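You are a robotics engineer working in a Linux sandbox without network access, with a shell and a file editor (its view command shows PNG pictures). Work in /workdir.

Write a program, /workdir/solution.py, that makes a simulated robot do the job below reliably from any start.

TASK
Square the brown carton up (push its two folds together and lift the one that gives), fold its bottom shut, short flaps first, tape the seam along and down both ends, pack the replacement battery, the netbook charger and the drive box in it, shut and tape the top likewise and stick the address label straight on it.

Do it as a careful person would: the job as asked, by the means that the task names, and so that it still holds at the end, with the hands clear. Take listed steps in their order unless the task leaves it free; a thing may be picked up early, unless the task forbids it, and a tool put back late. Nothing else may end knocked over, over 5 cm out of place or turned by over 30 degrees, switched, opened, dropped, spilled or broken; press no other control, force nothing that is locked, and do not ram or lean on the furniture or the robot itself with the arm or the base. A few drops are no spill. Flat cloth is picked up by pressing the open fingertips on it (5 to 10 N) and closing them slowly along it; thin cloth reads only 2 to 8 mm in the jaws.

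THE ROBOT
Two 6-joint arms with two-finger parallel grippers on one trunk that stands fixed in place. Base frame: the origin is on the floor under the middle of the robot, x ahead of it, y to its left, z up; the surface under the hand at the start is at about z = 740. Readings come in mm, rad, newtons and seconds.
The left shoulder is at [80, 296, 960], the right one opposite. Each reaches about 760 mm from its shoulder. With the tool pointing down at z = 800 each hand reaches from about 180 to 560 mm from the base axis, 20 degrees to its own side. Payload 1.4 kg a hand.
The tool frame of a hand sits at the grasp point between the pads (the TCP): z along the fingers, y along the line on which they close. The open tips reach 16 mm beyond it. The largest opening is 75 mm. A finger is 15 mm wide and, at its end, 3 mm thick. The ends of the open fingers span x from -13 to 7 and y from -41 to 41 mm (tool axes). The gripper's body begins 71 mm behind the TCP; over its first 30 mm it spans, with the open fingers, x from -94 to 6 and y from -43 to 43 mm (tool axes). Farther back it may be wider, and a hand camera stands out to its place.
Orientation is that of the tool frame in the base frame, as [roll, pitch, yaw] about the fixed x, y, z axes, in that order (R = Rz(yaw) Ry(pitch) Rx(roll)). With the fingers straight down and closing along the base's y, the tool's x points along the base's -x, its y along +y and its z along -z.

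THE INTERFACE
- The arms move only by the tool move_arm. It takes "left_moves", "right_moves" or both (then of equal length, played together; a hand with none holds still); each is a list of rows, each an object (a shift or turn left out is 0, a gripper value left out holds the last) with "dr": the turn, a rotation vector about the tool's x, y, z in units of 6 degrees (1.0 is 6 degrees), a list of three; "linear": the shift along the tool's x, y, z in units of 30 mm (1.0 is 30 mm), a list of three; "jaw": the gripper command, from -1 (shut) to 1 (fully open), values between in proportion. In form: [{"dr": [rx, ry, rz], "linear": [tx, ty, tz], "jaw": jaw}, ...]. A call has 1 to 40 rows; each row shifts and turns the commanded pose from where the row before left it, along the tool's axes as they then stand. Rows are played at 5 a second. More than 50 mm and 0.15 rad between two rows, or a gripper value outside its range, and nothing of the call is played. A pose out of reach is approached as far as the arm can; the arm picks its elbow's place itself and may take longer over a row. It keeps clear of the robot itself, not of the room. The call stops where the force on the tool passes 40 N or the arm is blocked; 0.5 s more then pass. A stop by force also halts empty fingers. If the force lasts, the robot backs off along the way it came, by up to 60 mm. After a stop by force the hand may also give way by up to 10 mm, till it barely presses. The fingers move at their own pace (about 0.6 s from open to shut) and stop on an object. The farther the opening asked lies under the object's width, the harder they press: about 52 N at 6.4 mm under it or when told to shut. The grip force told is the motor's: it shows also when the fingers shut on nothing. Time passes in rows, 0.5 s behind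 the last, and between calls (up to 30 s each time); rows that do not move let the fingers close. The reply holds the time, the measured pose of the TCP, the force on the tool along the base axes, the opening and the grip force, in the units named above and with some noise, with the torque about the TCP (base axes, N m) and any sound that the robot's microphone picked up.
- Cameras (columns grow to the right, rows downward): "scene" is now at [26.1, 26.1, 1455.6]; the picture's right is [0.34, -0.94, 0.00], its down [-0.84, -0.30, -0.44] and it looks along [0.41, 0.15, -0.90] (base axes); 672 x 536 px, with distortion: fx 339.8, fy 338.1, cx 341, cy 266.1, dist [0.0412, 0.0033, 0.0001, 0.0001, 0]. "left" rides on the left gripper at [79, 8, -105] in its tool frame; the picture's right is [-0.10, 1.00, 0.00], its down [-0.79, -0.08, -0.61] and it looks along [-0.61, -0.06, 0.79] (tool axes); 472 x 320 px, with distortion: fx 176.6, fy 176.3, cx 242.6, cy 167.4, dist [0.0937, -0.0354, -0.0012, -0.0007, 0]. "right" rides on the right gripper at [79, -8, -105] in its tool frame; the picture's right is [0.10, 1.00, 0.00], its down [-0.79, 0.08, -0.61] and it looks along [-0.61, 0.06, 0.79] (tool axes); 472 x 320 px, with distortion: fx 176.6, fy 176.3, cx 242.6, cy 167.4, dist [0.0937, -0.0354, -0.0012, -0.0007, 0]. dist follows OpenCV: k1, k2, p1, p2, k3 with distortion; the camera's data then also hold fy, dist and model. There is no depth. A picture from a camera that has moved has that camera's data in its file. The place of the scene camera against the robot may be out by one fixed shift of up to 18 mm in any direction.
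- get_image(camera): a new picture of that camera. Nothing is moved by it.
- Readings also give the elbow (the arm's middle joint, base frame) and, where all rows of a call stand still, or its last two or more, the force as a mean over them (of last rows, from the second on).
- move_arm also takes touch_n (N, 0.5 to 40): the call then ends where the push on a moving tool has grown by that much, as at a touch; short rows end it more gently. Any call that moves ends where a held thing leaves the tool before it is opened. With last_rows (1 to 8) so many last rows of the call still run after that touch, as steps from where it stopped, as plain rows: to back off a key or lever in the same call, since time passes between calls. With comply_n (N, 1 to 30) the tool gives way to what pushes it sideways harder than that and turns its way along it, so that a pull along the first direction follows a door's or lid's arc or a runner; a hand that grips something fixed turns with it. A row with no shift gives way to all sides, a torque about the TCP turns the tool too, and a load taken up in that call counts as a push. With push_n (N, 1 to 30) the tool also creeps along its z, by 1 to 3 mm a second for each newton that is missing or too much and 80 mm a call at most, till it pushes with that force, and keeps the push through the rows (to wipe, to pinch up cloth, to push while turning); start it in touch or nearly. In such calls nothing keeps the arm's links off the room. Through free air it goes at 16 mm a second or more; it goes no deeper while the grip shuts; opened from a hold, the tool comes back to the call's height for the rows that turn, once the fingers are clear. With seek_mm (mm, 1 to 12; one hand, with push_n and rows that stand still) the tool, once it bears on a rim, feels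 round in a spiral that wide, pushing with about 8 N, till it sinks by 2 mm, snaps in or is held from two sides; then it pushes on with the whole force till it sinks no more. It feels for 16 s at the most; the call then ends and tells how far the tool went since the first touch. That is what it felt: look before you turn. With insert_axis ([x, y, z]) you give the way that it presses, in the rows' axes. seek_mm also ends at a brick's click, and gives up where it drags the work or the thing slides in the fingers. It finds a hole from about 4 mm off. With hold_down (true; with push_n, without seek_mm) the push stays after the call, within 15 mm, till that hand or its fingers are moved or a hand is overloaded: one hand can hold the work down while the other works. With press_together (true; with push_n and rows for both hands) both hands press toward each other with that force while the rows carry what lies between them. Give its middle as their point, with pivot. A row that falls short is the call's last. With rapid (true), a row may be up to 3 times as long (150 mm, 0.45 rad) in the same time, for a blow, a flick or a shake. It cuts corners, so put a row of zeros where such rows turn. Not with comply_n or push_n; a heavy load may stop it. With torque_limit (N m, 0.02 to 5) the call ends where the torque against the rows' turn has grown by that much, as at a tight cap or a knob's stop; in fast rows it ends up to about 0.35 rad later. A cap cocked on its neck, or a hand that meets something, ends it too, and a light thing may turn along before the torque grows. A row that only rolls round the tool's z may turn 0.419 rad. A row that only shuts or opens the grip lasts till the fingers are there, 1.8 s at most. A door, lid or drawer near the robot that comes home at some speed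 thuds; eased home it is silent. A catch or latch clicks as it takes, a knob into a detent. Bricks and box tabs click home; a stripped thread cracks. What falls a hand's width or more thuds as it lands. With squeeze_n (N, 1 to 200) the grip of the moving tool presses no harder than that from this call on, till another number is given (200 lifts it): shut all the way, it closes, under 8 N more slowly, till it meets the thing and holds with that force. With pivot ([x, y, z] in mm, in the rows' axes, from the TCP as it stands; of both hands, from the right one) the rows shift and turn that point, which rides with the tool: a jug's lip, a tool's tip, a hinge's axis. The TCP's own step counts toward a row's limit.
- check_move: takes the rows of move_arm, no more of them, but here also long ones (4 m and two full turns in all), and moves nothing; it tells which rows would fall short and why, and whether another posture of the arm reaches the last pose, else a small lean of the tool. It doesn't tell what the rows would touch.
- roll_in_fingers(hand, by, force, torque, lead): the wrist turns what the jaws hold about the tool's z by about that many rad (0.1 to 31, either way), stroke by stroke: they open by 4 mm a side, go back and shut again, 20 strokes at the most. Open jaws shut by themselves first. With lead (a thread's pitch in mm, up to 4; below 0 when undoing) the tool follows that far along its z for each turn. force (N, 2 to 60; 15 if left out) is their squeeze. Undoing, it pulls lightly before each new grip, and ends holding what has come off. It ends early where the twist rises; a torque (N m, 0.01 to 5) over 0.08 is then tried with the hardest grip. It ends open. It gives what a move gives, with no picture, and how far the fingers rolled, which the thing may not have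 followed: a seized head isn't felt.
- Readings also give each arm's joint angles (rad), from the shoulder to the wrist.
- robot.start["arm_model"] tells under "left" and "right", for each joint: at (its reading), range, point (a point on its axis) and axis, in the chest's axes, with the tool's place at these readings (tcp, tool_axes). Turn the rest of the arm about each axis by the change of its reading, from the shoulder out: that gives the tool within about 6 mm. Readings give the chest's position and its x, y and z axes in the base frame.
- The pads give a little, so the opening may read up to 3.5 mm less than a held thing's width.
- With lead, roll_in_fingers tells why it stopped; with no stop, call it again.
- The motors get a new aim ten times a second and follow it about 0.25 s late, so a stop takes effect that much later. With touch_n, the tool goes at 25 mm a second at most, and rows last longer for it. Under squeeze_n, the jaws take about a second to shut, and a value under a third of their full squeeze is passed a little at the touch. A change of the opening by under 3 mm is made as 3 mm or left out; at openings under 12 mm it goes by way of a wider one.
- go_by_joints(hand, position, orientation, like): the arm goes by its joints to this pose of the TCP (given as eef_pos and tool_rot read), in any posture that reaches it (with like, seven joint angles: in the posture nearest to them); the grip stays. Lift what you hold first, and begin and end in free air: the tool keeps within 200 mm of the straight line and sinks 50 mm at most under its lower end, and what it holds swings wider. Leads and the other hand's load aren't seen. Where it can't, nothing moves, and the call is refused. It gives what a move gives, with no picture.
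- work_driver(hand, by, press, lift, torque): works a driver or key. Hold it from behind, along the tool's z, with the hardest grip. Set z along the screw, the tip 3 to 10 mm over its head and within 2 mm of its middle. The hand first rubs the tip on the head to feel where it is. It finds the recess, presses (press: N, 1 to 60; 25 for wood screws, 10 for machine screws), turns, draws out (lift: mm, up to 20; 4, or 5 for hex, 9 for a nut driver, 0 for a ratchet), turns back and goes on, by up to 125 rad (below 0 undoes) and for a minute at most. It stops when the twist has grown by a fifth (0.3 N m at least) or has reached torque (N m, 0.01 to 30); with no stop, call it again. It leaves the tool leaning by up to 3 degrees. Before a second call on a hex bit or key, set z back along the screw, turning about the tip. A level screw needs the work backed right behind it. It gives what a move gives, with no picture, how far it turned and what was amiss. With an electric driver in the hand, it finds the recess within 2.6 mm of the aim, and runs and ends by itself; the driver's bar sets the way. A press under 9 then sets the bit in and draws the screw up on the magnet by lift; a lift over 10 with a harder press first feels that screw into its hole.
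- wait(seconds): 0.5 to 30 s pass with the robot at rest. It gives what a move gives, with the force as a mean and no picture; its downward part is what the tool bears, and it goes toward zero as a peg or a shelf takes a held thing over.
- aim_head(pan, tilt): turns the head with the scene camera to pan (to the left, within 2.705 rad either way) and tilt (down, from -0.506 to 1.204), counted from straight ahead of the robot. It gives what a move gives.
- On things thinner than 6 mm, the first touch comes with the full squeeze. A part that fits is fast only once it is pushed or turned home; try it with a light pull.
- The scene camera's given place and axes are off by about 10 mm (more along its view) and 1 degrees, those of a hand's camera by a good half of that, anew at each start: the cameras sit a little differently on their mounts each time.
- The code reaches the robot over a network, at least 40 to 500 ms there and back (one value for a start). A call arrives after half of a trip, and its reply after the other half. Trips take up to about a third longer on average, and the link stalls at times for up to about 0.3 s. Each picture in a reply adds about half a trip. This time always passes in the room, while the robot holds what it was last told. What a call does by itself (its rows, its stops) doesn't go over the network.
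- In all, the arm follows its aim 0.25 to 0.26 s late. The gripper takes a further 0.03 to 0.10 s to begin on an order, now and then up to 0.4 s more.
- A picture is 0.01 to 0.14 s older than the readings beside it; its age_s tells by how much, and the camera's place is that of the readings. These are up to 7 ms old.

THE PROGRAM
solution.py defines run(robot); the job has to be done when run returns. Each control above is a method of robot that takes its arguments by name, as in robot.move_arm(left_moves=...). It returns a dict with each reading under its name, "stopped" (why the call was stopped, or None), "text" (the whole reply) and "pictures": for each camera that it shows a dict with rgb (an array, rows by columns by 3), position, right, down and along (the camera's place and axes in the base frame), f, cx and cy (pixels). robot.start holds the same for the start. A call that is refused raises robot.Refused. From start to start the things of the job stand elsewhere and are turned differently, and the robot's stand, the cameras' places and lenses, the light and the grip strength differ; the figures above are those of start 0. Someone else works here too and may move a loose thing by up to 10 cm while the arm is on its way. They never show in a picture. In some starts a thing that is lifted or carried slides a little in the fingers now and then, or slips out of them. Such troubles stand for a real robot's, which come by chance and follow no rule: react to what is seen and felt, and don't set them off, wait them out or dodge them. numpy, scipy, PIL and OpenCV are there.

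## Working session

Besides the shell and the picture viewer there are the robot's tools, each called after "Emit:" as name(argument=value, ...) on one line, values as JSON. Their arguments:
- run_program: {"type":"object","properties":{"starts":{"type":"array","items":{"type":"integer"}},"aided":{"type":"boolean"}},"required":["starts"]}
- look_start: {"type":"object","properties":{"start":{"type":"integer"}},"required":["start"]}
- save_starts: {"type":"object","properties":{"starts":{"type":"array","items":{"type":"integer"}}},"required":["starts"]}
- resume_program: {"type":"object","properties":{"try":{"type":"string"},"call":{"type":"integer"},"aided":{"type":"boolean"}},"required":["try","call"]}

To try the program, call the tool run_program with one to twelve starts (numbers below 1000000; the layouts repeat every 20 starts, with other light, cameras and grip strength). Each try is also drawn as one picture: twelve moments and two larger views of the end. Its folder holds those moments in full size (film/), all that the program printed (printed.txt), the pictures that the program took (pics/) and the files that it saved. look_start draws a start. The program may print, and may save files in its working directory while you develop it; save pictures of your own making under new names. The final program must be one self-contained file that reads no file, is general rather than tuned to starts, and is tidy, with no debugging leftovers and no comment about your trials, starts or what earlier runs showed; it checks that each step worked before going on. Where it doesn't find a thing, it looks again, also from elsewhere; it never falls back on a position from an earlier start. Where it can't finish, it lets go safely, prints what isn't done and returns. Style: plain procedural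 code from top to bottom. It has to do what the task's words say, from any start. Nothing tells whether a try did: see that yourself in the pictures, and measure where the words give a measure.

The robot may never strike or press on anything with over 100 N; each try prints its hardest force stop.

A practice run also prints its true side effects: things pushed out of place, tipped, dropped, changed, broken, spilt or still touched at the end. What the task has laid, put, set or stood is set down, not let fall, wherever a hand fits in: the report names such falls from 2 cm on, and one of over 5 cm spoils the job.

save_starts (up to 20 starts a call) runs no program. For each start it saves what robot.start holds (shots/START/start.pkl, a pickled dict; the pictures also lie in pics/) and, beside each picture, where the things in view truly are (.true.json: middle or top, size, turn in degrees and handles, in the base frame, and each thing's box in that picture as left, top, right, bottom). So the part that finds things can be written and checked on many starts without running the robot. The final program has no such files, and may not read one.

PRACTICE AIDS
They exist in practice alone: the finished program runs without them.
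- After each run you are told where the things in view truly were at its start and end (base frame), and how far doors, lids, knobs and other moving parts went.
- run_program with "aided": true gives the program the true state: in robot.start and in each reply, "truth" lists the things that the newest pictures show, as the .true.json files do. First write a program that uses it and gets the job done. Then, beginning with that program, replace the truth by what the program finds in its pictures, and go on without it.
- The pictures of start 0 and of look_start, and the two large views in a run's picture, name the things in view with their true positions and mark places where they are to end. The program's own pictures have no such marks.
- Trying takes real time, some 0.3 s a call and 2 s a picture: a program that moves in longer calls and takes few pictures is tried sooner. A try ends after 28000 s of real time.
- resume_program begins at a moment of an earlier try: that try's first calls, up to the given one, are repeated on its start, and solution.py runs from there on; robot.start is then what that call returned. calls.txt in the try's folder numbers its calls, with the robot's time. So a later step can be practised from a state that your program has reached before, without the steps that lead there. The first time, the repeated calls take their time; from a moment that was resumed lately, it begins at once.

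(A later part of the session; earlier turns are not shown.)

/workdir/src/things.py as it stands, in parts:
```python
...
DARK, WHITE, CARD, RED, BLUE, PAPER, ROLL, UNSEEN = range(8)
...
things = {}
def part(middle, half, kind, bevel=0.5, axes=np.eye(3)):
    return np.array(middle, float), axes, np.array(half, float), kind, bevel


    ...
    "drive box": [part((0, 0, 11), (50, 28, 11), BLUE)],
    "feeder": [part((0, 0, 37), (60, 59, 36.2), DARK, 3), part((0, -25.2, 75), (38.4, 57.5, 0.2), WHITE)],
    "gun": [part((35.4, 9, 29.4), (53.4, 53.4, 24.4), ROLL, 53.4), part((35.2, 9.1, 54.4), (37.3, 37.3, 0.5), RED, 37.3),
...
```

```bash
cd /workdir && python - <<'E'
import re
s=open('src/things.py').read()
s=s.replace('''"feeder": [part((0, 0, 37), (60, 59, 36.2), DARK, 3), part((0, -25.2, 75), (38.4, 57.5, 0.2), WHITE)],''','''"feeder": [part((0, 5, 36.2), (60, 56, 36.2), DARK, 3), part((0, -25.2, 75), (38.4, 57.5, 0.2), WHITE)],''')
open('src/things.py','w').write(s)
E
cat src/room.py src/square.py; sed -n 30,200p src/things.py
```

```text
# ---------------------------------------------------------------- keeping clear of things

HAND = np.array([(-12, 22, -86, 26), (-12, -22, -86, 26), (-72, 22, -86, 26), (-72, -22, -86, 26), (-44, 0, -125, 36),
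                 (20, 0, -128, 10), (48, 0, -124, 10), (90, 0, -112, 21)], float)     # balls: tool x, y, z, radius
FINGER = np.array([(0, 2, 10, 6), (-4, 3, -3, 8), (-10, 5, -20, 12), (-16, 8, -38, 16), (-10, 14, -58, 17),
                   (-40, 10, -60, 15)], float)
CHEST = part((0, 0, 820), (160, 425, 80), UNSEEN)
NECK = part((0, 0, 1200), (45, 45, 300), UNSEEN, 30)
PARKED = vec(-0.95, 0.0, 1.25, 1.2, np.pi / 2, 0)
NOBODY = np.array([[0, 0, -999, 1.0]])


def hand_balls(jaw, holds=()):
    """Balls that cover the fingers (the first twelve), what they hold and the hand, in the tool's axes."""
    finger = FINGER + vec(0, jaw / 2, 0, 0)
    return np.vstack([finger, finger * vec(1, -1, 1, 1), np.reshape(holds, (-1, 4)), HAND])


def balls_at(pose, balls):
    return with_radii(pose[0][..., None, :] + balls[:, :3] @ back(pose[1]), balls[:, 3])


def body(arm, q, jaw=None, holds=None):
    """The balls of the hand, and then those of the arm."""
    p, R, pts, axes = forward(arm.side, q + arm.cal[:6])
    hand = hand_balls(arm.jaw if jaw is None else jaw, arm.holds if holds is None else holds)
    shoulder, elbow, wrist, knuckle = (pts[..., i, :] for i in (1, 2, 3, 4))
    along = (245 * (wrist - elbow) + 60 * np.cross(axes[..., 2, :], wrist - elbow)) / (245 ** 2 + 60 ** 2)
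    links = [knuckle, knuckle + axes[..., 4, :] * (50 if arm.side == "left" else -50), elbow]
    links += [wrist - along * d for d in range(0, 251, 50)] + [elbow + (shoulder - elbow) * u for u in (0.25, 0.5)]
    middles = np.concatenate([p[..., None, :] + hand[:, :3] @ back(R), np.stack(links, -2)], -2) + arm.cal[6:9]
    return with_radii(middles, np.r_[hand[:, 3], 40, 36, 55, [42] * 6, 45, 45])


def corner_gap(a, b):
    return np.where((a > 0) & (b > 0), np.sqrt(a * a + b * b), np.maximum(a, b))


def box_gap(balls, box):
    """Each ball's distance from a part."""
    x, y, z = np.moveaxis(np.abs((balls[..., :3] - box[0]) @ box[1]) - box[2], -1, 0)
    return corner_gap(corner_gap(x + box[4], y + box[4]) - box[4], z) - balls[..., 3]


def ball_gap(a, b):
    """Each of the balls a's distance from the nearest of the balls b."""
    square = (a[..., :3] ** 2).sum(-1)[..., None] + (b[..., :3] ** 2).sum(-1)[..., None, :] - 2 * a[..., :3] @ back(b[..., :3])
    return (np.sqrt(np.maximum(square, 0)) - b[..., None, :, 3]).min(-1) - a[..., 3]


def thing_gap(balls, thing, state=None):
    return np.min([box_gap(balls, piece) for piece in parts_of(thing, state)], axis=0)


def imagined(arm, **changes):
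    return SimpleNamespace(**{**vars(arm), **changes})


def other(arm):
    return bot.arms["right" if arm.side == "left" else "left"]


def gaps(balls, partner=NOBODY, skip=()):
    """Each ball's distance from the table, the things on it, the trunk and the other arm."""
    gap = np.minimum(np.minimum(box_gap(balls, CHEST), box_gap(balls, NECK)), ball_gap(balls, partner) - 25)
    if "table" not in skip:
        gap = np.minimum(gap, balls[..., 2] - balls[..., 3] - TABLE)
    for thing in things.values():
        if thing.name not in skip:
            gap = np.minimum(gap, thing_gap(balls, thing))
    return gap


def ease_of(arm, pose, touching=(), partner=None, jaw=None, without=()):
    """How comfortable poses are: the least of their clearance in mm and their joints' room.

    The fingers and what they hold may be at the things named in touching; those named in without don't count."""
    q, margin = joints_for(arm, *pose)
    ease = np.array(np.degrees(margin) * 1.5 - 50 * (margin < 0))
    balls = body(arm, q[margin >= 0], jaw)
    partner = body(other(arm), other(arm).q) if partner is None else partner
    near = 12 + len(arm.holds)
    gap = np.minimum(gaps(balls[:, :near], partner, touching + without).min(-1), gaps(balls[:, near:], partner, without).min(-1))
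    ease[margin >= 0] = np.minimum(ease[margin >= 0], gap)
    return ease[()]


def pressing_ease(arm, pose, push):
    """How well the hand can push with a force: the robot refuses an aim that is near its chest or far from its joints."""
    q = joints_for(arm, *pose)[0]
    lead = extra_aim(arm, q, push)
    return np.minimum(box_gap(body(arm, q + lead, 0), CHEST).min(-1), 15 * (12.5 - np.degrees(np.abs(lead).max(-1))))


def joint_steps(vias, step):
    """Joint angles along straight legs from via to via, about step rad apart."""
    legs = []
    for a, b in zip(vias, vias[1:]):
        length = np.abs((b - a) * vec(1.5, 1.5, 1.2, 1, 1, 0.7)).max()
        legs.append(a + (b - a) * eased(int(np.ceil(length / step)) + 1)[:, None])
    return np.vstack(legs)


def wrist_reach(q):
    """How far the wrist lies ahead of the shoulder's upright axis; the arm can't follow a pose across it."""
    return forward("left", q * vec(0, 1, 1, 1, 1, 1))[2][..., 4, 0] - 60


def route(arm, goal, want=30.0):
    """Joint angles along a way to the goal angles that keeps clear, or None."""
    start = joints_for(arm, *arm.goal)[0]
    partner = body(other(arm), other(arm).q)
    ends = [(q, gaps(body(arm, q), partner)) for q in (start, goal)]
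    chance, up = np.random.default_rng(0), vec(0, -0.3, -0.1, 0.1, 0, 0)
    lowest = np.maximum(JOINT_LO + 0.1, vec(-9, -9, 0.45, -9, -9, -9))
    least, best = np.inf, None
    for trial in range(600):
        if trial == 0:
            vias = []
        elif trial < 8:
            vias = [(start + goal) / 2 + up * trial / 2] if trial % 2 else [start + up * trial / 3, goal + up * trial / 3]
        elif trial % 3 == 2 and len(best) > 2:
            vias = [q + chance.normal(0, 0.12, 6) for q in best[1:-1]]
        else:
            vias = [start + (goal - start) * u + up * chance.uniform(0, 2) + chance.normal(0, min(0.15 + trial / 400, 0.7), 6)
                    for u in ((0.5,), (0.15, 0.85))[trial % 2]]
        vias = [start] + [np.clip(q, lowest, JOINT_HI - 0.1) for q in vias] + [goal]
        qs = joint_steps(vias, 0.09)
        allowed = np.minimum(*[gap - 3 + 25 * np.abs(qs - q).max(1)[:, None] for q, gap in ends])
        lack = max((np.minimum(allowed, want) - gaps(body(arm, qs), partner)).max(), 100 - wrist_reach(qs).min())
        if lack < least:
            least, best = lack, vias
        if least <= trial / 25 and least < want - 8:
            return joint_steps(best, 0.085)
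    return None


def travel(arm, pose):
    """Take a hand through free air to a pose."""
    goal, margin = joints_for(arm, *pose)
    for _ in range(3):
        qs = route(arm, goal) if margin > 0 else None
        if qs is None:
            raise Trouble("the %s arm finds no free way" % arm.side)
        stopped = follow((arm, list(zip(*true_pose(arm.side, qs + flex(arm, qs), arm.cal))), np.zeros(3)))
        if not stopped:
            return
        if bot.reply["stopped"]:
            break
    raise Trouble("the %s arm was stopped on its way: %s" % (arm.side, stopped))


def park(*arms):
    for arm in arms:
        if np.abs(arm.q - PARKED).max() > 0.15:
            travel(arm, true_pose(arm.side, PARKED, arm.cal))

# ---------------------------------------------------------------- squaring the carton up and standing it on end
# In the frame of the flat or lying carton, x runs from its left fold to its right one and the flaps to be shut next
# point along -y.

CAMERA_NEAR = tool_axes(-Z, -Y)
FOLD_JAW = 50.0
OUTER_TIP = vec(0, -FOLD_JAW / 2, 16)       # the finger that bears on the right fold


def at_left_fold(x, z):
    return tip_pose(vec(x - 113, 0, z), turn(Y, -30) @ CAMERA_NEAR)


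def at_right_fold(angle, x=0.0, z=0.0):
    """The right hand at the rising fold, when the end walls stand at an angle."""
    fold = vec(110 + x, 0, z) + 140 * turn(-Y, angle)[:, 0] + np.interp(angle, [0, 90], [0, 3]) * X - np.interp(angle, [20, 90], [0, 4]) * Z
    return tip_pose(fold, turn(Y, np.interp(angle, [20, 90], [18, 3])) @ CAMERA_NEAR, OUTER_TIP)


def pinching(camera_side, hinge, angle):
    """The hand that holds a long flap whose hinge is at a place, with the fingers at an angle down from +y."""
    return backed((hinge, turn(X, -angle) @ tool_axes(Y, X * camera_side)), 35)


def fork_poses(camera_side, rim):
    """The hand before the lying carton's upper flap, with its jaws round it, closing as the carton tilts, and high up."""
    R = pinching(camera_side, Z, 50)[1]

    def at_edge(jaw):
        """The flap's edge rests on the lower pad, and the carton tilts about its far end as the jaws bend the flap."""
        bend = 50 - np.degrees(np.arctan(max(jaw - 3, 0) / 41))
        hinge = Y * (rim - HALF[2]) + turn(X, -0.9 * max(bend - 15, 0)) @ vec(0, -rim, 144.5)
        return hinge + turn(X, -max(bend, 0)) @ vec(0, -FLAP, -1.5) + turn(X, -50) @ vec(0, 25, jaw / 2), R

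    around = raised(at_edge(51), 3)
    return [backed(around, 45), around] + [at_edge(jaw) for jaw in np.linspace(32, 0, 10)] + [
        pinching(camera_side, vec(0, 40, np.hypot(rim, 146) + 30), 56)]


def landing_poses(camera_side, rim):
    """The hand that sets the hanging carton on an edge, lets it come upright about this edge and leaves, in its frame then."""
    arc = [pinching(camera_side, vec(0, -73, 0) + turn(X, 90 - angle) @ vec(0, 144.5, rim), 77) for angle in np.linspace(65, 90, 9)]
    arc = [(p + vec(0, 1.2, 0.5) * k, R) for k, (p, R) in enumerate(arc)]
    return [raised(arc[0], 34)] + arc + [raised(arc[-1], 50)]


def least_ease(arm, states, poses, jaw, touching=("table",), without=()):
    """The least ease of poses in the carton's frame, for each of its states. The carton and the items don't count."""
    return ease_of(arm, placed(states[:, None], stacked(poses)), touching, NOBODY, jaw, ITEMS + ("carton",) + without).min(1)


def room_for(states, balls):
    """How clear balls in the carton's frame are of what can't be moved, and how many items they meet, for each state."""
    balls = placed_balls(states, balls)
    return (gaps(balls, skip=ITEMS + ("carton", "table")).min(1),
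            sum(thing_gap(balls, things[name]).min(1) < 12 for name in ITEMS if name in things))


def squaring_space():
    sides = [part((-135, 0, 30), (25, 25, 30), CARD), part((272, 0, 30), (22, 25, 30), CARD), part((0, 160, 130), (113, 45, 15), CARD)]
    return balls_of(MODELS["carton"][:2] + sides + sum((lying([161, 0, 0, 0, 0, skew]) for skew in (60, 30, 0, -45)), []), 40)


def squaring_place():
    """A place near the flat carton's where it can be squared up and taken by its flap."""
    left, right = bot.arms.values()
    now = things["carton"].state
    states = now + np.vstack([np.zeros(3), grid_of(range(-120, 121, 15), range(-100, 101, 20), range(-24, 25, 12))])
    clear, in_way = room_for(states, squaring_space())
    ease = np.min([clear + 3, 55 + on_table(placed_balls(states, balls_of(MODELS["carton"][:2], 300))).min(1) * (states[:, 0] < now[0]),
                   least_ease(left, states, [at_left_fold(-8, 2)], 0),
                   least_ease(right, states, [at_right_fold(angle, 6, 8) for angle in (0, 45, 90, 138)], FOLD_JAW),
                   6 + np.maximum(least_ease(right, states, fork_poses(1, 161)[1::3], 58), least_ease(left, states, fork_poses(-1, 161)[1::3], 58))],
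                  axis=0)
    score = np.minimum(ease, 14) - 2 * in_way - apart(states, now) / 25 - 3 * (apart(states, now) > 0)
    return states[score.argmax()]


def open_carton(force):
    """Push the folds together and lift the right one, then press the walls over. Tells whether the carton opened."""
    left, right = bot.arms.values()
    carton = things["carton"]
    left.jaw, right.jaw, right.point = 0, FOLD_JAW, OUTER_TIP
    for _ in range(3):
        reach(left, placed(carton.state, at_left_fold(-8, 45)))
        reach(right, placed(carton.state, at_right_fold(0, 8, 45)))
        if locate("carton", "right") < 20:
            break
    state = carton.state.copy()
    along = frame_of(state)[1][:, 0]

    def both(left_pose, right_pose, force=0.0, hold=0):
        ends = placed(state, left_pose), placed(state, right_pose)
        follow(*[(arm, line(arm.goal, end, 4) + [end] * hold, along * force * way)
                 for arm, end, way in zip((left, right), ends, (1, -1))], learn=False, rest=2)

    def height(arm):
        p, R = pose_of(arm)
        return (p + R @ arm.point)[2] - TABLE

    follow((left, line(left.goal, placed(state, at_left_fold(-7, 15)), 10)), (right, line(right.goal, placed(state, at_right_fold(0, 7, 15)), 10)))
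    settle(left, right)
    both(at_left_fold(-7, -7), at_right_fold(0, 7, -8))
    low, high = height(left) + 1.5, height(right) + 8
    both(at_left_fold(-7, low + 3), at_right_fold(0, 7, high + 3))
    both(at_left_fold(-6, low), at_right_fold(0, 6, high))
    settle(left, right, within=1.0)
    for push, lift in ((6, 0), (force - 1, 0), (force, 10), (force, 20)):
        both(at_left_fold(0, low), at_right_fold(0, 0, high + lift), push, 2)
        cshow('lift',DBG.aid)
    last, level = 10, high - 6
    for angle, push, down in ((15, 14, 0), (25, 8, 0), (45, 6, 0), (70, 5, 0), (90, 5, 0.6), (100, 6, 2)):
        way = frame_of(state)[1] @ unit(unit(-220 * X - 140 * turn(-Y, angle)[:, 0]) - Z * down)
        path = [placed(state, at_right_fold(a, 0, level)) for a in np.arange(last + 2.5, angle + 1, 2.5)]
        follow((left, [left.goal] * len(path), -along * push * (way @ along)), (right, path, way * push), learn=False)
        last = angle
        cshow('th%d'%angle,DBG.aid); brief(right); brief(left)
        if angle == 45 and abs((pose_of(right)[0] - right.goal[0] - pose_of(left)[0] + left.goal[0]) @ along) > 25:
            follow(*[(arm, [pose_of(arm)] * 3, np.zeros(3)) for arm in (left, right)], learn=False)
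            go(right, *placed(state, at_right_fold(0, 5, high)), step=6, learn=False)
            for arm, way in ((right, along), (left, -along)):
                let_off(arm, way * 12 + Z * 45)
            return False
    let_off(left, -along * 25 + Z * 40)
    go(left, left.goal[0] - along * 90 + Z * 90)
    press(right, [placed(state, at_right_fold(a, 0, level)) for a in np.arange(102.5, 139, 2.5)], -Z * 5)
    cshow('over',DBG.aid); brief(right)
    call("wait", seconds=3)
    press(right, [placed(state, at_right_fold(a, 0, level)) for a in np.arange(135, 92, -2.5)], -Z)
    let_off(right, along * 15 + Z * 50)
    right.point = TIP
    new_thing("carton", *state, 161, 0, 0, 0, 0, 0, model=lying)
    return True


def states_between(a, b, step=8.0):
    return a[:3] + (b[:3] - a[:3]) * np.r_[0, eased(int(apart(a, b) / step) + 2)][:, None]


def swept(a, b, half):
    """Balls all over the room that a box on the table takes up on its way from one state to another."""
    return placed_balls(states_between(a, b, 30), balls_of([part(Z * half[2], half, CARD)])).reshape(-1, 4)


def facing(state, goal):
    """The goal, turned by half turns to lie as near as can be to a state."""
    return np.concatenate([goal[:2] + 0 * state[..., :2], state[..., 2:3] + (goal[2] - state[..., 2:3] + 90) % 180 - 90], -1)


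def landing(state, rim, wish):
    """How and where the lying carton is best stood up, near a wished state: ease, arm, side of its camera, state."""
    ends = np.vstack([grid_of(range(290, 451, 20), range(-140, 221, 20), 15 * (round(state[2] / 15) + np.arange(-8, 9))), facing(state, wish)])
    footprint = balls_of([part(Z * 30, (113, 73, 30), CARD)], 60)
    room, in_way = room_for(ends, footprint)
    room = np.minimum(room, on_table(placed_balls(ends, footprint)).min(1) - 5)
    room = np.minimum(room, room_for((ends + state) / 2, balls_of([part(Z * 60, (113, 100, 35), CARD)], 60))[0])
    room = np.minimum(room, box_gap(placed_balls(ends, np.array([(-113, -135, 150, 0), (113, -135, 150, 0)])), CHEST).min(1))
    if rim > 120:
        room = np.minimum(room, folding_ease(ends, rim) - 3)
    cost = apart(ends, facing(ends, wish)) / (80 if rim > 120 else 12) + np.abs(ends[:, 2] - state[2]) / 60 + in_way
    options = []
    for arm in bot.arms.values():
        for camera_side in (1, -1):
            poses = landing_poses(camera_side, rim)
            ease = np.minimum(room, least_ease(arm, state[None], fork_poses(camera_side, rim), 58) + 8)
            ease = np.minimum(ease, least_ease(arm, ends, poses[::3], 42))
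            ease = np.minimum(ease, least_ease(arm, (ends + state) / 2, poses[:1], 3))
            score = np.minimum(ease, 12) - cost
            options.append((score.max(), ease[score.argmax()], arm, camera_side, ends[score.argmax()]))
    return max(options, key=lambda option: option[0])[1:]


def forking_place():
    """A place near the lying carton's where its upper flap is in easy reach."""
    now = things["carton"].state
    states = now[:3] + grid_of(range(-120, 121, 20), range(-120, 121, 20), range(-45, 46, 15))
    ease = np.max([least_ease(arm, states, fork_poses(camera_side, now[3])[::3], 58) for arm in bot.arms.values() for camera_side in (1, -1)], axis=0)
    ease = np.minimum(ease, room_for(states, balls_of(lying(now[3:]), 60))[0])
    return states[np.argmax(np.minimum(ease, 12) - apart(states, now) / 25)]


def with_jaws(arm, path, first, last):
    """Follow a path while the jaws go from one width to another, and go on if the flap rattles between them."""
    widths, done = np.linspace(first, last, len(path)), 0
    arm.jaw = last
    for _ in range(6):
        if not follow((arm, path[done:]), ramp=widths[done], learn=False, rest=2, squeeze_n=200):
            break
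        done = max(done, np.argmin([size(p - arm.goal[0]) for p, _ in path]))
    if DBG.aid: flapshow(arm)


def stand_up(wish):
    """Take the lying carton by its upper flap and stand it with this flap on top. Tells whether it worked."""
    carton = things["carton"]
    rim = carton.state[3]
    for _ in range(4):
        ease, arm, camera_side, end = landing(carton.state[:3], rim, wish)
        print('landing',ease,arm.side,camera_side,end)
        if ease < 2:
            slide("carton", forking_place(), [vec(x, 0, 146) for x in (-40, 0, 40)], 75, 3)
            continue
        clear(swept(carton.state, end, (120, 125, 30)))
        park(other(arm))
        arm.jaw = 60
        reach(arm, placed(carton.state, fork_poses(camera_side, rim)[0]))
        if still_there("carton"):
            break
    else:
        raise Trouble("the lying carton's flap is out of reach")
    state = carton.state[:3] + np.r_[frame_of(carton.state)[1][:2, 0] * 143 * np.sin(np.radians(carton.state[8])), 0]
    before, around, *closing, high = [placed(state, pose) for pose in fork_poses(camera_side, rim)]
    above, *arc, away = [placed(end, pose) for pose in landing_poses(camera_side, rim)]
    go(arm, *before, step=8)
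    go(arm, *around, step=8)
    settle(arm)
    with_jaws(arm, line(around, closing[0], 3), 60, 32)
    with_jaws(arm, closing, 32, 0)
    cshow('shut',DBG.aid); print(arm.width)
    if not 1 < arm.width < 8:
        with_jaws(arm, closing[::-1] + [around], 0, 60)
        go(arm, *before, step=8)
        return False
    go(arm, *high, step=6)
    go(arm, *above, step=10)
    settle(arm)
    cshow('hang',DBG.aid)
    go(arm, *arc[0], step=6, learn=False)
    cshow('touch',DBG.aid); brief(arm)
    with_jaws(arm, arc, 8, 42)
    cshow('down',DBG.aid); brief(arm)
    go(arm, *away, step=10)
    new_thing("carton", *end, rim, 0, 0, 0, 0, 0, model=standing)
    return True


def flap_axes(inward, angle):
    """The way a flap points when it is folded in by an angle, and the way it moves on."""
    c, s = np.cos(np.radians(angle)), np.sin(np.radians(angle))
    return Z * c + inward * s, inward * c - Z * s


DIM = vec(4, 111.5, 71.5, 67, 108, 72, 71, 70, 113)


def hinges(rim):
    """Middle and inward direction of the hinges of the two short and the two long upper flaps."""
    return [(Z * (rim - DIM[0]) - way * DIM[1], way, 0) for way in (X, -X)] + [(Z * rim - way * DIM[2], way, 0) for way in (Y, -Y)]


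def standing(state):
    """The opened carton on end: state is the height of its rim, the angles of its upper flaps and its skew."""
    rim, skew, parts = state[0], turn(Z, -state[5]), []
    for k, (hinge, inward, _) in enumerate(hinges(rim)):
        hinge, inward = (hinge, skew @ inward) if k < 2 else (skew @ hinge, inward)
        wall = 2 * (hinge[2] - rim + HALF[2])
        panels = [(hinge, *flap_axes(inward, state[1 + k]), DIM[5 + k // 2], DIM[3 + k // 2]), (hinge, -Z, inward, wall, DIM[7 + k // 2]),
                  (hinge - Z * wall, -Z, inward, DIM[5 + k // 2], DIM[3 + k // 2])]
        parts += [part(start + along * length / 2, (length / 2, half, 1.5), CARD, axes=axes_of(along, np.cross(face, along), face))
                  for start, along, face, length, half in panels[:2 + int(rim > 120)]]
    return parts


def lying(state):
    """The same carton on its side, with the flaps of its state toward -y and the middle of its lowest wall as its place."""
    shift, over = turn(Z, -state[5]) @ Y * 71.5 + Y * 1.5 - Z * (state[0] - HALF[2]), turn(X, 90)
    return [(over @ (middle + shift), over @ axes, *rest) for middle, axes, *rest in standing(state)]


def taped(rim):
    return standing([rim, 90, 90, 90, 90, 0])


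def new_thing(name, *state, model=None):
    things[name] = SimpleNamespace(name=name, state=vec(*state), model=model or MODELS[name])
    return things[name]


def frame_of(state):
    """The place on the table and the axes that a state stands for."""
    return state[..., :3] * vec(1, 1, 0) + Z * TABLE, about(2, np.radians(state[..., 2]))


def placed(state, pose):
    """A pose that is given in the frame of a state, in the base frame."""
    origin, axes = frame_of(state)
    return origin + apply(axes, pose[0]), axes @ pose[1]


def placed_balls(state, balls):
    origin, axes = frame_of(state)
    return with_radii(origin[..., None, :] + balls[:, :3] @ back(axes), balls[:, 3])


def with_radii(middles, radii):
    return np.concatenate([middles, np.broadcast_to(np.asarray(radii)[:, None], middles.shape[:-1] + (1,))], -1)


def parts_of(thing, state=None):
    state = thing.state if state is None else state
    origin, axes = frame_of(state)
    model = thing.model(state[3:]) if callable(thing.model) else thing.model
    return [(origin + axes @ middle, axes @ own, *rest) for middle, own, *rest in model]


def balls_of(parts, spacing=28):
    """Points all over the surface of some parts, as balls without a radius."""
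    balls = []
    for middle, axes, half, _, bevel in parts:
        grid = np.stack(np.meshgrid(*[np.linspace(-1, 1, int(2 * h / spacing) + 2) for h in half]), -1).reshape(-1, 3)
        grid = grid[np.abs(grid).max(1) == 1] * half
        core = np.clip(grid[:, :2], bevel - half[:2], half[:2] - bevel)
        grid[:, :2] = core + (grid[:, :2] - core) * (bevel / np.maximum(size(grid[:, :2] - core), bevel))[:, None]
        balls.append(np.c_[middle + grid @ axes.T, np.zeros(len(grid))])
    return np.vstack(balls)
```

```bash
cd /workdir && cat src/fold.py src/tape.py
```

```text
# ---------------------------------------------------------------- folding the flaps
# In the frame of the standing carton, x runs along the seam. Flaps 0 and 1 are the short ones, 2 and 3 the long ones.

SHANK = np.r_[2:6, 8:20]


def on_flap(rim, flap, angle):
    """Where the fingertips bear on a flap that is folded in by an angle."""
    hinge, inward, _ = hinges(rim)[flap]
    along, onward = flap_axes(inward, angle)
    return hinge + along * np.interp(angle, [0, 90, 135], [58, 50, 54] if flap < 2 else [56, 50, 50]) - onward * 4


def behind(rim, flap, angle, off=4):
    """Where the fingertips back the carton: low on a flap that still stands, else on the wall under it."""
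    hinge, inward, _ = hinges(rim)[flap]
    return hinge - inward * off + (flap_axes(inward, angle)[0] * 16 if angle < 35 else -Z * 10)


def ranked_tools(arm, state, stages, best_way, R=tools((0, 15, 30, 45, 60, 72))):
    """Orientations for the fingers in the carton's frame, best first, their scores and the arm's balls.

    Each stage is the carton's parts and the place of the fingertips, which alone may touch it."""
    cost = 13 * size(R[:, :, 2] - unit(best_way))
    ease = np.full(len(R), 30.0)
    for parts, point in stages:
        R, cost, ease = (a[ease > 0] for a in (R, cost, ease))
        pose = placed(state, tip_pose(point, R))
        gap = thing_gap(body(arm, joints_for(arm, *pose)[0], 0), SimpleNamespace(model=parts, state=state))
        ease = np.min([ease, ease_of(arm, pose, ("table",), NOBODY, 0, ITEMS + ("carton",)), 10 + 3 * gap[:, SHANK].min(1), gap[:, 20:].min(1)], axis=0)
    best = np.argsort(cost - ease)[:min(25, (ease > 0).sum())]
    poses = placed(state, tip_pose(np.array([point for _, point in stages]), R[best, None]))
    return R[best], (ease - cost)[best], body(arm, joints_for(arm, *poses)[0], 0)


def best_pair(left, right):
    """The score and the orientations of the best pair out of two rankings, with the arms clear of each other."""
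    if not len(left[0]) or not len(right[0]):
        return -99, None
    gap = ball_gap(left[2][:, None], right[2])
    gap[..., :12] += 12
    score = (left[1][:, None] + right[1] + np.minimum(left[1][:, None], right[1])) / 3 + np.minimum(gap.min((2, 3)) - 45, 0)
    i, k = np.unravel_index(score.argmax(), score.shape)
    return score[i, k], (left[0][i], right[0][k])


def flaps_by_hand(state, flaps):
    """Two opposite flaps, the left hand's first."""
    return sorted(flaps, key=lambda flap: -(frame_of(state)[1] @ hinges(0)[flap][0])[1])


def square_on(flap):
    """Orientations in which both open fingers meet a short flap alike."""
    inward = hinges(0)[flap][1]
    return np.array([tool_axes(inward * lean - Z, inward * camera_side) for lean in (0.6, 0.85) for camera_side in (1, -1)])


def folding_ease(states, rim):
    """How well the hands reach the short flaps square on, for each of the carton's states."""
    states = np.c_[states[:, :2], states[:, 2] % 180]
    return np.min([np.max([least_ease(arm, states, [tip_pose(on_flap(rim, flap, angle), R) for angle in (-20, 45, 148)], 40)
                           for R in square_on(flap)], axis=0) for arm, flap in zip(bot.arms.values(), (1, 0))], axis=0)


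def short_flap_tools(state):
    """Until its bottom is taped the carton shears away from any push that is not square on."""
    rankings = []
    for arm, flap in zip(bot.arms.values(), flaps_by_hand(state, (0, 1))):
        stages = [(standing([state[3], max(a, 0), max(a, 0), 0, 0, 0]), on_flap(state[3], flap, a)) for a in (90, -20, 0, 45, 135)]
        rankings.append(ranked_tools(arm, state, stages, hinges(0)[flap][1] * 0.6 - Z, square_on(flap)))
    return best_pair(*rankings)


def long_flap_tools(state):
    rankings = []
    for arm, flap in zip(bot.arms.values(), flaps_by_hand(state, (2, 3))):
        fold = [(standing([state[3], 90, 90, max(a, 0) * (flap == 2), max(a, 0) * (flap == 3), 0]), on_flap(state[3], flap, a)) for a in (-20, 0, 90)]
        anvil = [(standing([state[3], 90, 90, 0, 0, 0]), behind(state[3], flap, angle)) for angle in (50, 50, 0)]
        rankings.append(ranked_tools(arm, state, fold + anvil if arm.side == "left" else anvil + fold, hinges(0)[flap][1] - Z * 0.8))
    return best_pair(*rankings)


def folding_place(rim):
    """A place on the way from the work place to the robot's middle where the short flaps can be folded."""
    states = states_between(bot.work, vec(370, np.clip(bot.work[1], -60, 60), 90), 16)
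    clear = room_for(states, balls_of([part(Z * 40, (113, 73, 40), CARD)]))[0]
    return states[np.argmax([min(short_flap_tools(np.r_[state, rim])[0], gap, 16) - k / 3 for k, (state, gap) in enumerate(zip(states, clear))])]


def drag(goal):
    """Pinch an upright long flap and slide the standing carton to a goal."""
    carton = things["carton"]
    side, camera_side, lean, shift = grid_of((1, -1), (1, -1), range(-40, 41, 10), (-60, 0, 60)).T
    for _ in range(6):
        inset = 48 * np.sin(np.radians(carton.state[np.where(side > 0, 7, 6)]))
        grips = np.c_[shift, side * (71.5 - inset), 0 * side + carton.state[3] + 48], turn(Y, lean) @ tool_axes(-Z, X * camera_side[:, None])
        goal = facing(carton.state, goal)
        if apart(carton.state, goal) < 12:
            return
        states, options = states_between(carton.state, goal, 16), []
        for arm in bot.arms.values():
            ease = ease_of(arm, placed(states[:, None], raised(grips, 42)), (), NOBODY, 36, ITEMS + ("carton",))
            ease[0] = np.min([ease_of(arm, placed(carton.state, raised(grips, z)), ("carton",), NOBODY, 36) for z in (0, 55)], axis=0)
            ease = np.minimum.accumulate(ease)
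            score = (ease > 3).sum(0) * 10 + ease[-1].clip(0, 12) - np.abs(lean) / 20 - np.abs(shift) / 30
            options.append((score.max(), arm, score.argmax(), states[(ease[:, score.argmax()] > 3).sum() - 1]))
        score, arm, k, end = max(options, key=lambda option: option[0])
        print('drag',carton.state[:3],end,arm.side,side[k],camera_side[k],lean[k],shift[k],round(score),len(states))
        if score < 15:
            break
        grip = grips[0][k], grips[1][k]
        clear(swept(carton.state, end, (113, 73, 30)))
        park(other(arm))
        arm.jaw = 36
        reach(arm, placed(carton.state, raised(grip, 55)))
        if not still_there("carton"):
            continue
        go(arm, *placed(carton.state, grip), step=8)
        settle(arm)
        set_jaw(arm, 0, squeeze_n=30)
        if 0.5 < arm.width < 8:
            follow((arm, [placed(state, raised(grip, 2)) for state in states_between(carton.state, end)]))
            settle(arm)
            carton.state[:3] = end
        cshow('dragged',DBG.aid); brief(arm)
        set_jaw(arm, 36)
        go(arm, *raised(arm.goal, 55), step=10)
        locate("carton")
    raise Trouble("the carton could not be slid to its place")


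def tip_path(state, R, points):
    return [placed(state, tip_pose(point, R)) for point in points]


def flap_move(arm, state, flap, R, last, angle):
    """The move that takes a flap on from one angle to the next, with the push that it is felt to need."""
    inward = frame_of(state)[1] @ hinges(0)[flap][1]
    before, after = np.interp([last, angle], *(([0, 45], [0, 5.6]) if flap < 2 else ([0, 18, 30], [0, 8.5, 7.5])))
    push = turn(np.cross(Z, inward), angle - last) @ (0.75 * felt(arm) + 0.25 * before * flap_axes(inward, last)[1])
    along, onward = flap_axes(inward, angle)
    push = push + (after - before) * onward - along * (push @ along) / 2
    return arm, tip_path(state, R, [on_flap(state[3], flap, a) for a in np.linspace(last, angle, 4)[1:]]), push * min(1, 14 / size(push))


def lag(arm):
    return size(pose_of(arm)[0] - arm.goal[0])


def come_to_flaps(choose, flaps, jaw):
    """Bring the fingers before two opposite flaps. Tells the arm, its flap and its orientation for each."""
    carton = things["carton"]
    for _ in range(4):
        score, pair = choose(carton.state)
        if score < 4 or flaps != (0, 1):
            drag(folding_place(carton.state[3]) if flaps == (0, 1) else bot.work)
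            score, pair = choose(carton.state)
        print('tools',round(score),*[x for R in pair for x in ((R[:,2]*10).round(),(R[:,0]*10).round())])
        hands = list(zip(bot.arms.values(), flaps_by_hand(carton.state, flaps), pair))
        for arm, flap, R in hands:
            arm.jaw = jaw
            travel(arm, placed(carton.state, tip_pose(on_flap(carton.state[3], flap, -28), R)))
        settle(*bot.arms.values())
        if still_there("carton"):
            return hands
    raise Trouble("the carton does not stay in its place")


def leave_flaps(hands):
    follow(*[(arm, line(arm.goal, raised(backed(arm.goal, 55), 25))) for arm, _, _ in hands], learn=False)


def fold_short_flaps():
    """Fold both short flaps far in at once, or down on what is packed, so that they spring back to level."""
    hands = come_to_flaps(short_flap_tools, (0, 1), 40)
    state = things["carton"].state

    def sweep(angles):
        follow(*[(arm, tip_path(state, R, [on_flap(state[3], flap, a) for a in angles(flap)]), np.zeros(3)) for arm, flap, R in hands],
               learn=False, rest=0)

    sweep(lambda flap: np.linspace(-22, 0, 5))
    reached, going = np.zeros(2), hands
    angles = list(range(0, 141, 10)) + [148, 148]
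    for last, angle in zip(angles, angles[1:]):
        if not going or follow(*[flap_move(arm, state, flap, R, last, angle) for arm, flap, R in going], learn=False):
            break
        for arm, flap, _ in going:
            reached[flap] = angle - max(lag(arm) - 4, 0)
        if angle in (140,148): cshow('sh%d'%angle,DBG.aid); print('    ',reached,*[x for a,_,_ in hands for x in (felt(a),(pose_of(a)[0]-a.goal[0]).round())])
        going = [hand for hand in going if lag(hand[0]) < (25 if angle < 125 else 11)]
        if len(going) < 2 and angle < 125:
            break
    call("wait", seconds=1)
    state[4:6] = np.clip(0.654 * (reached - 11), 0, 90)
    sweep(lambda flap: np.linspace(reached[flap] - 8, max(reached[flap] - 90, -20), 9))
    leave_flaps(hands)
    cshow('off',DBG.aid)
    return min(reached) > 128


def crease(hand, backer, far):
    """Fold a long flap to an angle, with the other hand behind the carton."""
    (arm, flap, R), (anvil, opposite, anvil_R), state = hand, backer, things["carton"].state
    angles = [a for a in (0, 5, 10, 15, 21, 27, 34, 44, 55, 65, 75, 85, 92, 92) if min(state[4 + flap], 40) - 6 < a <= far]
    before, at = tip_path(state, R, [on_flap(state[3], flap, angles[0] + a) for a in (-25, 0)])
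    slope = np.tan(np.radians(state[4 + opposite] + 8)) if state[4 + opposite] < 35 else 0.1
    near, backing = tip_path(state, anvil_R, [behind(state[3], opposite, state[4 + opposite], off) for off in (20, 4)])
    inward = frame_of(state)[1] @ hinges(0)[flap][1]
    follow((arm, line(arm.goal, before, 10)), (anvil, line(anvil.goal, near, 10)))
    settle(arm, anvil)
    follow((arm, line(before, at, 6)), (anvil, line(near, backing, 6)))
    for last, angle in zip(angles, angles[1:]):
        move = flap_move(arm, state, flap, R, last, angle)
        went = not follow(move, (anvil, [backing], -(inward + Z * slope) * max(move[2] @ inward, 0)), learn=False) and lag(arm) < 24
        if angle in(15,34,55): cshow('lg%d'%angle,DBG.aid); print('    ',*[x for a in (arm,anvil) for x in (felt(a),(pose_of(a)[0]-a.goal[0]).round())])
        if not went:
            break
    if went and far > 90:
        call("wait", seconds=2)
    state[4 + flap] = went * np.interp(far, [34, 92], [16, 53])
    path = tip_path(state, R, [on_flap(state[3], flap, a) for a in np.linspace(angle, state[4 + flap] - 20, 7)[1:]])
    follow((arm, path, np.zeros(3)), (anvil, [backing] * 4 + line(backing, near, 8), np.zeros(3)), learn=False)
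    cshow('off',DBG.aid)


def fold_long_flaps():
    """Crease the long flaps so that they stay half shut.

    A push on a stiff flap tips the empty carton unless it is backed as high up, so there the first flap is only broken
    until the second is done. A flap that catches on the edge of a short one is free once the other has pressed that down."""
    first, second = sorted(come_to_flaps(long_flap_tools, (2, 3), 0), key=lambda hand: hand[1])
    state = things["carton"].state
    for hand, backer, far in ((first, second, 34 if state[3] > 120 else 92), (second, first, 92), (first, second, 92)):
        if state[4 + hand[1]] < far * 0.45:
            crease(hand, backer, far)
    leave_flaps((first, second))
    return min(state[6:8]) > 41

# ---------------------------------------------------------------- taping
# The tape is laid along +x of the standing carton's frame: up the first end wall, over the top and down the last.

ROLLER = vec(141, -50.3, 29)        # its middle, in the gun's frame
UP_THE_FIRST_END = [(-140, -36, 78, 0, 0), (-134, -36, 78, 0, 0), (-126, -36, 78, 1, 0), (-125, -36, 78, 6, 0), (-125, -26, 76, 6, 1),
                    (-125, -13, 74, 5, 1), (-126, -11, 73, 0, 1), (-126, 18, 72, 0, 0), (-102, 19, 70, 0, 0), (-97, 13, 70, 0, -1),
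                    (-95, 12, 69, 1, -6), (-85, 12, 68, 1, -11)]
ALONG_THE_TOP = [(-55, 12, 65, 1, -11), (-20, 12, 60, 1, -11), (20, 12, 54, 1, -11)]
DOWN_THE_LAST_END = [(60, 12, 49, 1, -11), (85, 12, 45, 1, -10), (98, 12, 44, 1, -6),
                     (100, 13, 43, 0, -1), (112, 17, 42, 0, 0), (130, 12, 42, 0, 0), (129, -14, 42, 0, 0), (125, -17, 42, -1, 0),
                     (125, -19, 42, -5, 0), (125, -32, 43, -5, -1), (125, -44, 44, -5, -1), (126, -42, 46, -1, 0), (127, -40, 58, -1, 0),
                     (135, -40, 72, 0, 0), (160, -35, 72, 0, 0)]


def gun_grip(lean, camera_side, x):
    """A hand's pose on the gun's handle, in the gun's frame."""
    return vec(x, -18, 29), tool_axes(turn(-Y, lean) @ -Z, X * camera_side)


TURNING_GRIP = gun_grip(0, -1, -52)


def rolling(grip, roller, elevation):
    """The hand that holds the gun with its roller at a place and its handle raised by an angle."""
    axes = turn(-Y, elevation) @ axes_of(-X, Z, Y)
    return roller + axes @ (grip[0] - ROLLER), axes @ grip[1]


def tape_poses(grip, top):
    """The hand at the turning points of a run of tape."""
    return [rolling(grip, vec(x, 0, top + z), elevation) for x, z, elevation in (
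        (-138, -40, 78), (-125, -40, 78), (-125, 12, 72), (-85, 12, 68), (-30, 12, 61), (20, 12, 54), (100, 12, 44), (125, 12, 43), (125, -48, 44), (135, -48, 72))]


def with_gun(grip):
    return imagined(bot.arms["right"], holds=held_balls(MODELS["gun"], grip, 40), jaw=22)


def holding_push(top):
    """The empty carton needs more to stay in its place than the packed one."""
    return -Z * (16 if top > 120 else 13)


def holder(state, top, grip, first):
    """The ease and the pose of the left hand that holds the carton down for the first or the second half of the run."""
    if first:
        tilt, camera_side, along = grid_of(range(15, 61, 5), (1, -1), range(0, 81, 10)).T
        poses = tip_pose(np.c_[along, 0 * along, top + 0 * along], turn(Y, tilt) @ tool_axes(-Z, X * camera_side[:, None]))
    else:
        R = tools((20, 35, 50, 62), 30, 45)
        poses = tip_pose(np.repeat([vec(x, -54, top) for x in (-85, -60, -30, 0)], len(R), 0), np.tile(R, (4, 1, 1)))
    arm, stages = with_gun(grip), tape_poses(grip, top)
    partner = body(arm, joints_for(arm, *placed(state, stacked(stages[:4] if first else stages[5:])))[0]).reshape(-1, 4)
    ease = np.minimum(*[ease_of(bot.arms["left"], placed(state, raised(poses, z)), (), partner, 40 * first, ITEMS + ("carton", "gun")) for z in (0, 50)])
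    ease = np.min([ease, box_gap(balls_at(poses, HAND), part(Z * top / 2, (113, 73, top / 2), CARD)).min(1) + 5,
                   pressing_ease(bot.arms["left"], placed(state, poses), holding_push(top))], axis=0)
    k = np.argmax(np.minimum(ease, 15) - tilt_of(poses[1]) / 10)
    return ease[k], (poses[0][k], poses[1][k])


def work_place():
    """Where the long flaps are best folded and taped, and the grip on the gun for it."""
    states = grid_of(range(380, 501, 15), range(-200, 141, 20), range(140, 181, 5))
    clear, in_way = room_for(states, balls_of([part(Z * 40, (113, 73, 40), CARD)]))
    grips = [gun_grip(lean, 1, -38) for lean in (0, 10, 20)]
    ease = np.array([least_ease(with_gun(grip), states, tape_poses(grip, 164) + tape_poses(grip, 97), 22, (), ("gun",)) for grip in grips])
    score = np.minimum(np.minimum(ease.max(0), clear - 5), 20) - in_way / 2 - np.abs(states[:, 2] - 150) / 12
    options = []
    for k in np.argsort(-score)[:12]:
        grip = grips[ease[:, k].argmax()]
        held = min(holder(states[k], top, grip, first)[0] for first in (True, False) for top in (164, 97))
        options.append((score[k] + min(held, 15), states[k], grip,ease[:,k],clear[k],held))
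    print('work',*[max(options, key=lambda option: option[0])[i] for i in (1,3,4,5)])
    return max(options, key=lambda option: option[0])[1:3]


def lifting_ease(states, grip):
    poses = placed(states, grip)
    return np.minimum(*[ease_of(bot.arms["right"], pose, ("table",), NOBODY, 50, ITEMS + ("gun", "carton")) for pose in (poses, backed(poses, 55))])


def ready_place():
    """Where the gun is laid, turned to the left, so that the hand can take it the way it needs for taping."""
    home = things["gun"].state
    states = home + grid_of(range(-120, 61, 15), range(-60, 61, 15), range(20, 111, 10))
    balls = placed_balls(states, balls_of(MODELS["gun"], 40))
    work = part(vec(*bot.work[:2], TABLE), (150, 120, 99), CARD, 1, turn(Z, bot.work[2]))
    ease = np.min([lifting_ease(states, bot.grip), lifting_ease(states, TURNING_GRIP), box_gap(balls, work).min(1),
                   gaps(balls, skip=ITEMS + ("gun", "carton", "table")).min(1), on_table(balls).min(1) + 40,
                   balls[..., 1].min(1) - home[1] + 230], axis=0)
    k=np.argmax(np.minimum(ease, 20) - apart(states, home) / 30); print('ready',home,states[k],ease[k],lifting_ease(home[None],TURNING_GRIP))
    return states[np.argmax(np.minimum(ease, 20) - apart(states, home) / 30)]


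def take_gun(grip):
    left, right = bot.arms.values()
    park(left)
    if not any(take(right, "gun", grip, 50, 21.5, 200, (4.5, vec(20, 0, 29))) for _ in range(4)):
        raise Trouble("the tape gun could not be gripped")
    go(right, *raised(right.goal, 40), step=8)


def put_gun(grip, goal):
    right = bot.arms["right"]
    travel(right, raised(placed(goal, grip), 40))
    pose = placed(goal, grip_seen(right, "gun", grip, ("right",)))
    go(right, *raised(pose, 20), step=8)
    settle(right)
    set_down(right, pose, 50)
    new_thing("gun", *goal)
    go(right, *backed(pose, 55), step=10)
    locate("gun", "right"); tshow('gun')


def turn_gun(goal):
    clear(placed_balls(goal, balls_of(MODELS["gun"])))
    take_gun(TURNING_GRIP)
    put_gun(TURNING_GRIP, goal)


def roll(state, top, grip, stops, off):
    """Take the roller through stops: its place along the seam and over the top, the handle's rise, and its push along and up.

    off is by how much the roller has been found to run beside its command; it is kept up to date, and so is the carton's place."""
    right = bot.arms["right"]
    for last, stop in zip(stops, stops[1:]):
        (origin, axes), push = frame_of(state), vec(stop[3], 0, stop[4])
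        steps = np.linspace(last[:3], stop[:3], int(size((vec(*stop) - last)[:3] * vec(1, 1, 2)) / 5) + 3)[1:]
        path = [placed(state, rolling(grip, vec(x, 0, top + z) - off, elevation)) for x, z, elevation in steps]
        stopped = follow((right, path, axes @ push), learn=False, rest=2)
        p, R = pose_of(right)
        error = (p + R @ right.point - origin) @ axes - vec(stop[0], 0, top + stop[1])
        print('  ',stop[:2],error.round(),(felt(right)@axes).round())
        if stopped or size(error) > 22:
            raise Trouble("the tape gun ran off its way")
        off += 0.5 * error * (np.abs(push) < 3)
        state[:2] += axes[:2, 0] * error[0] * 0.5 * (abs(push[0]) >= 3)


def tape():
    """Hold the long flaps shut and run a strip of tape along their seam and down both ends."""
    left, right = bot.arms.values()
    carton = things["carton"]
    carton.state[2] = facing(bot.work, carton.state)[2]
    ready, state, top, grip = things["gun"].state, carton.state[:3].copy(), carton.state[3] + 3, bot.grip
    first, second = (placed(state, holder(state, top, grip, first)[1]) for first in (True, False))
    take_gun(grip)
    travel(right, placed(state, rolling(grip, vec(-150, 0, top + 25), 75)))
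    left.jaw = 50
    reach(left, raised(first, 58))
    still_there("carton")
    go(left, *raised(first, 36), step=8)
    left.jaw = 30
    stopped = follow((left, line(left.goal, first, 5), -Z * 7), ramp=50, learn=False) or press(left, [first] * 5, holding_push(top)); brief(left); print(tilt_of(first[1]),(first[0]-frame_of(state)[0])@frame_of(state)[1]); cshow('held',DBG.aid)
    if stopped or lag(left) > 14:
        raise Trouble("the long flaps could not be held shut")
    carton.state[6:8] = 90
    settle(right)
    grip = grip_seen(right, "gun", grip, ("right", "left", "scene")); heldshow()
    right.point = (ROLLER - grip[0]) @ grip[1]
    for x, z in ((-150, -56), (-140, -36)):
        go(right, *placed(state, rolling(grip, vec(x, 0, top + z), 78)), step=7)
    brief(right); settle(right, within=3); brief(right)
    off = np.zeros(3)
    roll(state, top, grip, UP_THE_FIRST_END, off)
    snap('left','t1')
    let_off(left, Z * 45)
    left.jaw = 0
    park(left)
    roll(state, top, grip, UP_THE_FIRST_END[-1:] + ALONG_THE_TOP, off)
    reach(left, raised(second, 30))
    go(left, *second, step=6, learn=False)
    press(left, [second] * 5, holding_push(top)); brief(left)
    roll(state, top, grip, ALONG_THE_TOP[-1:] + DOWN_THE_LAST_END, off)
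    right.point = TIP
    let_off(left, Z * 50)
    park(left)
    new_thing("carton", *state, model=taped(top - 3))
    put_gun(grip, ready)
    locate("carton")
```

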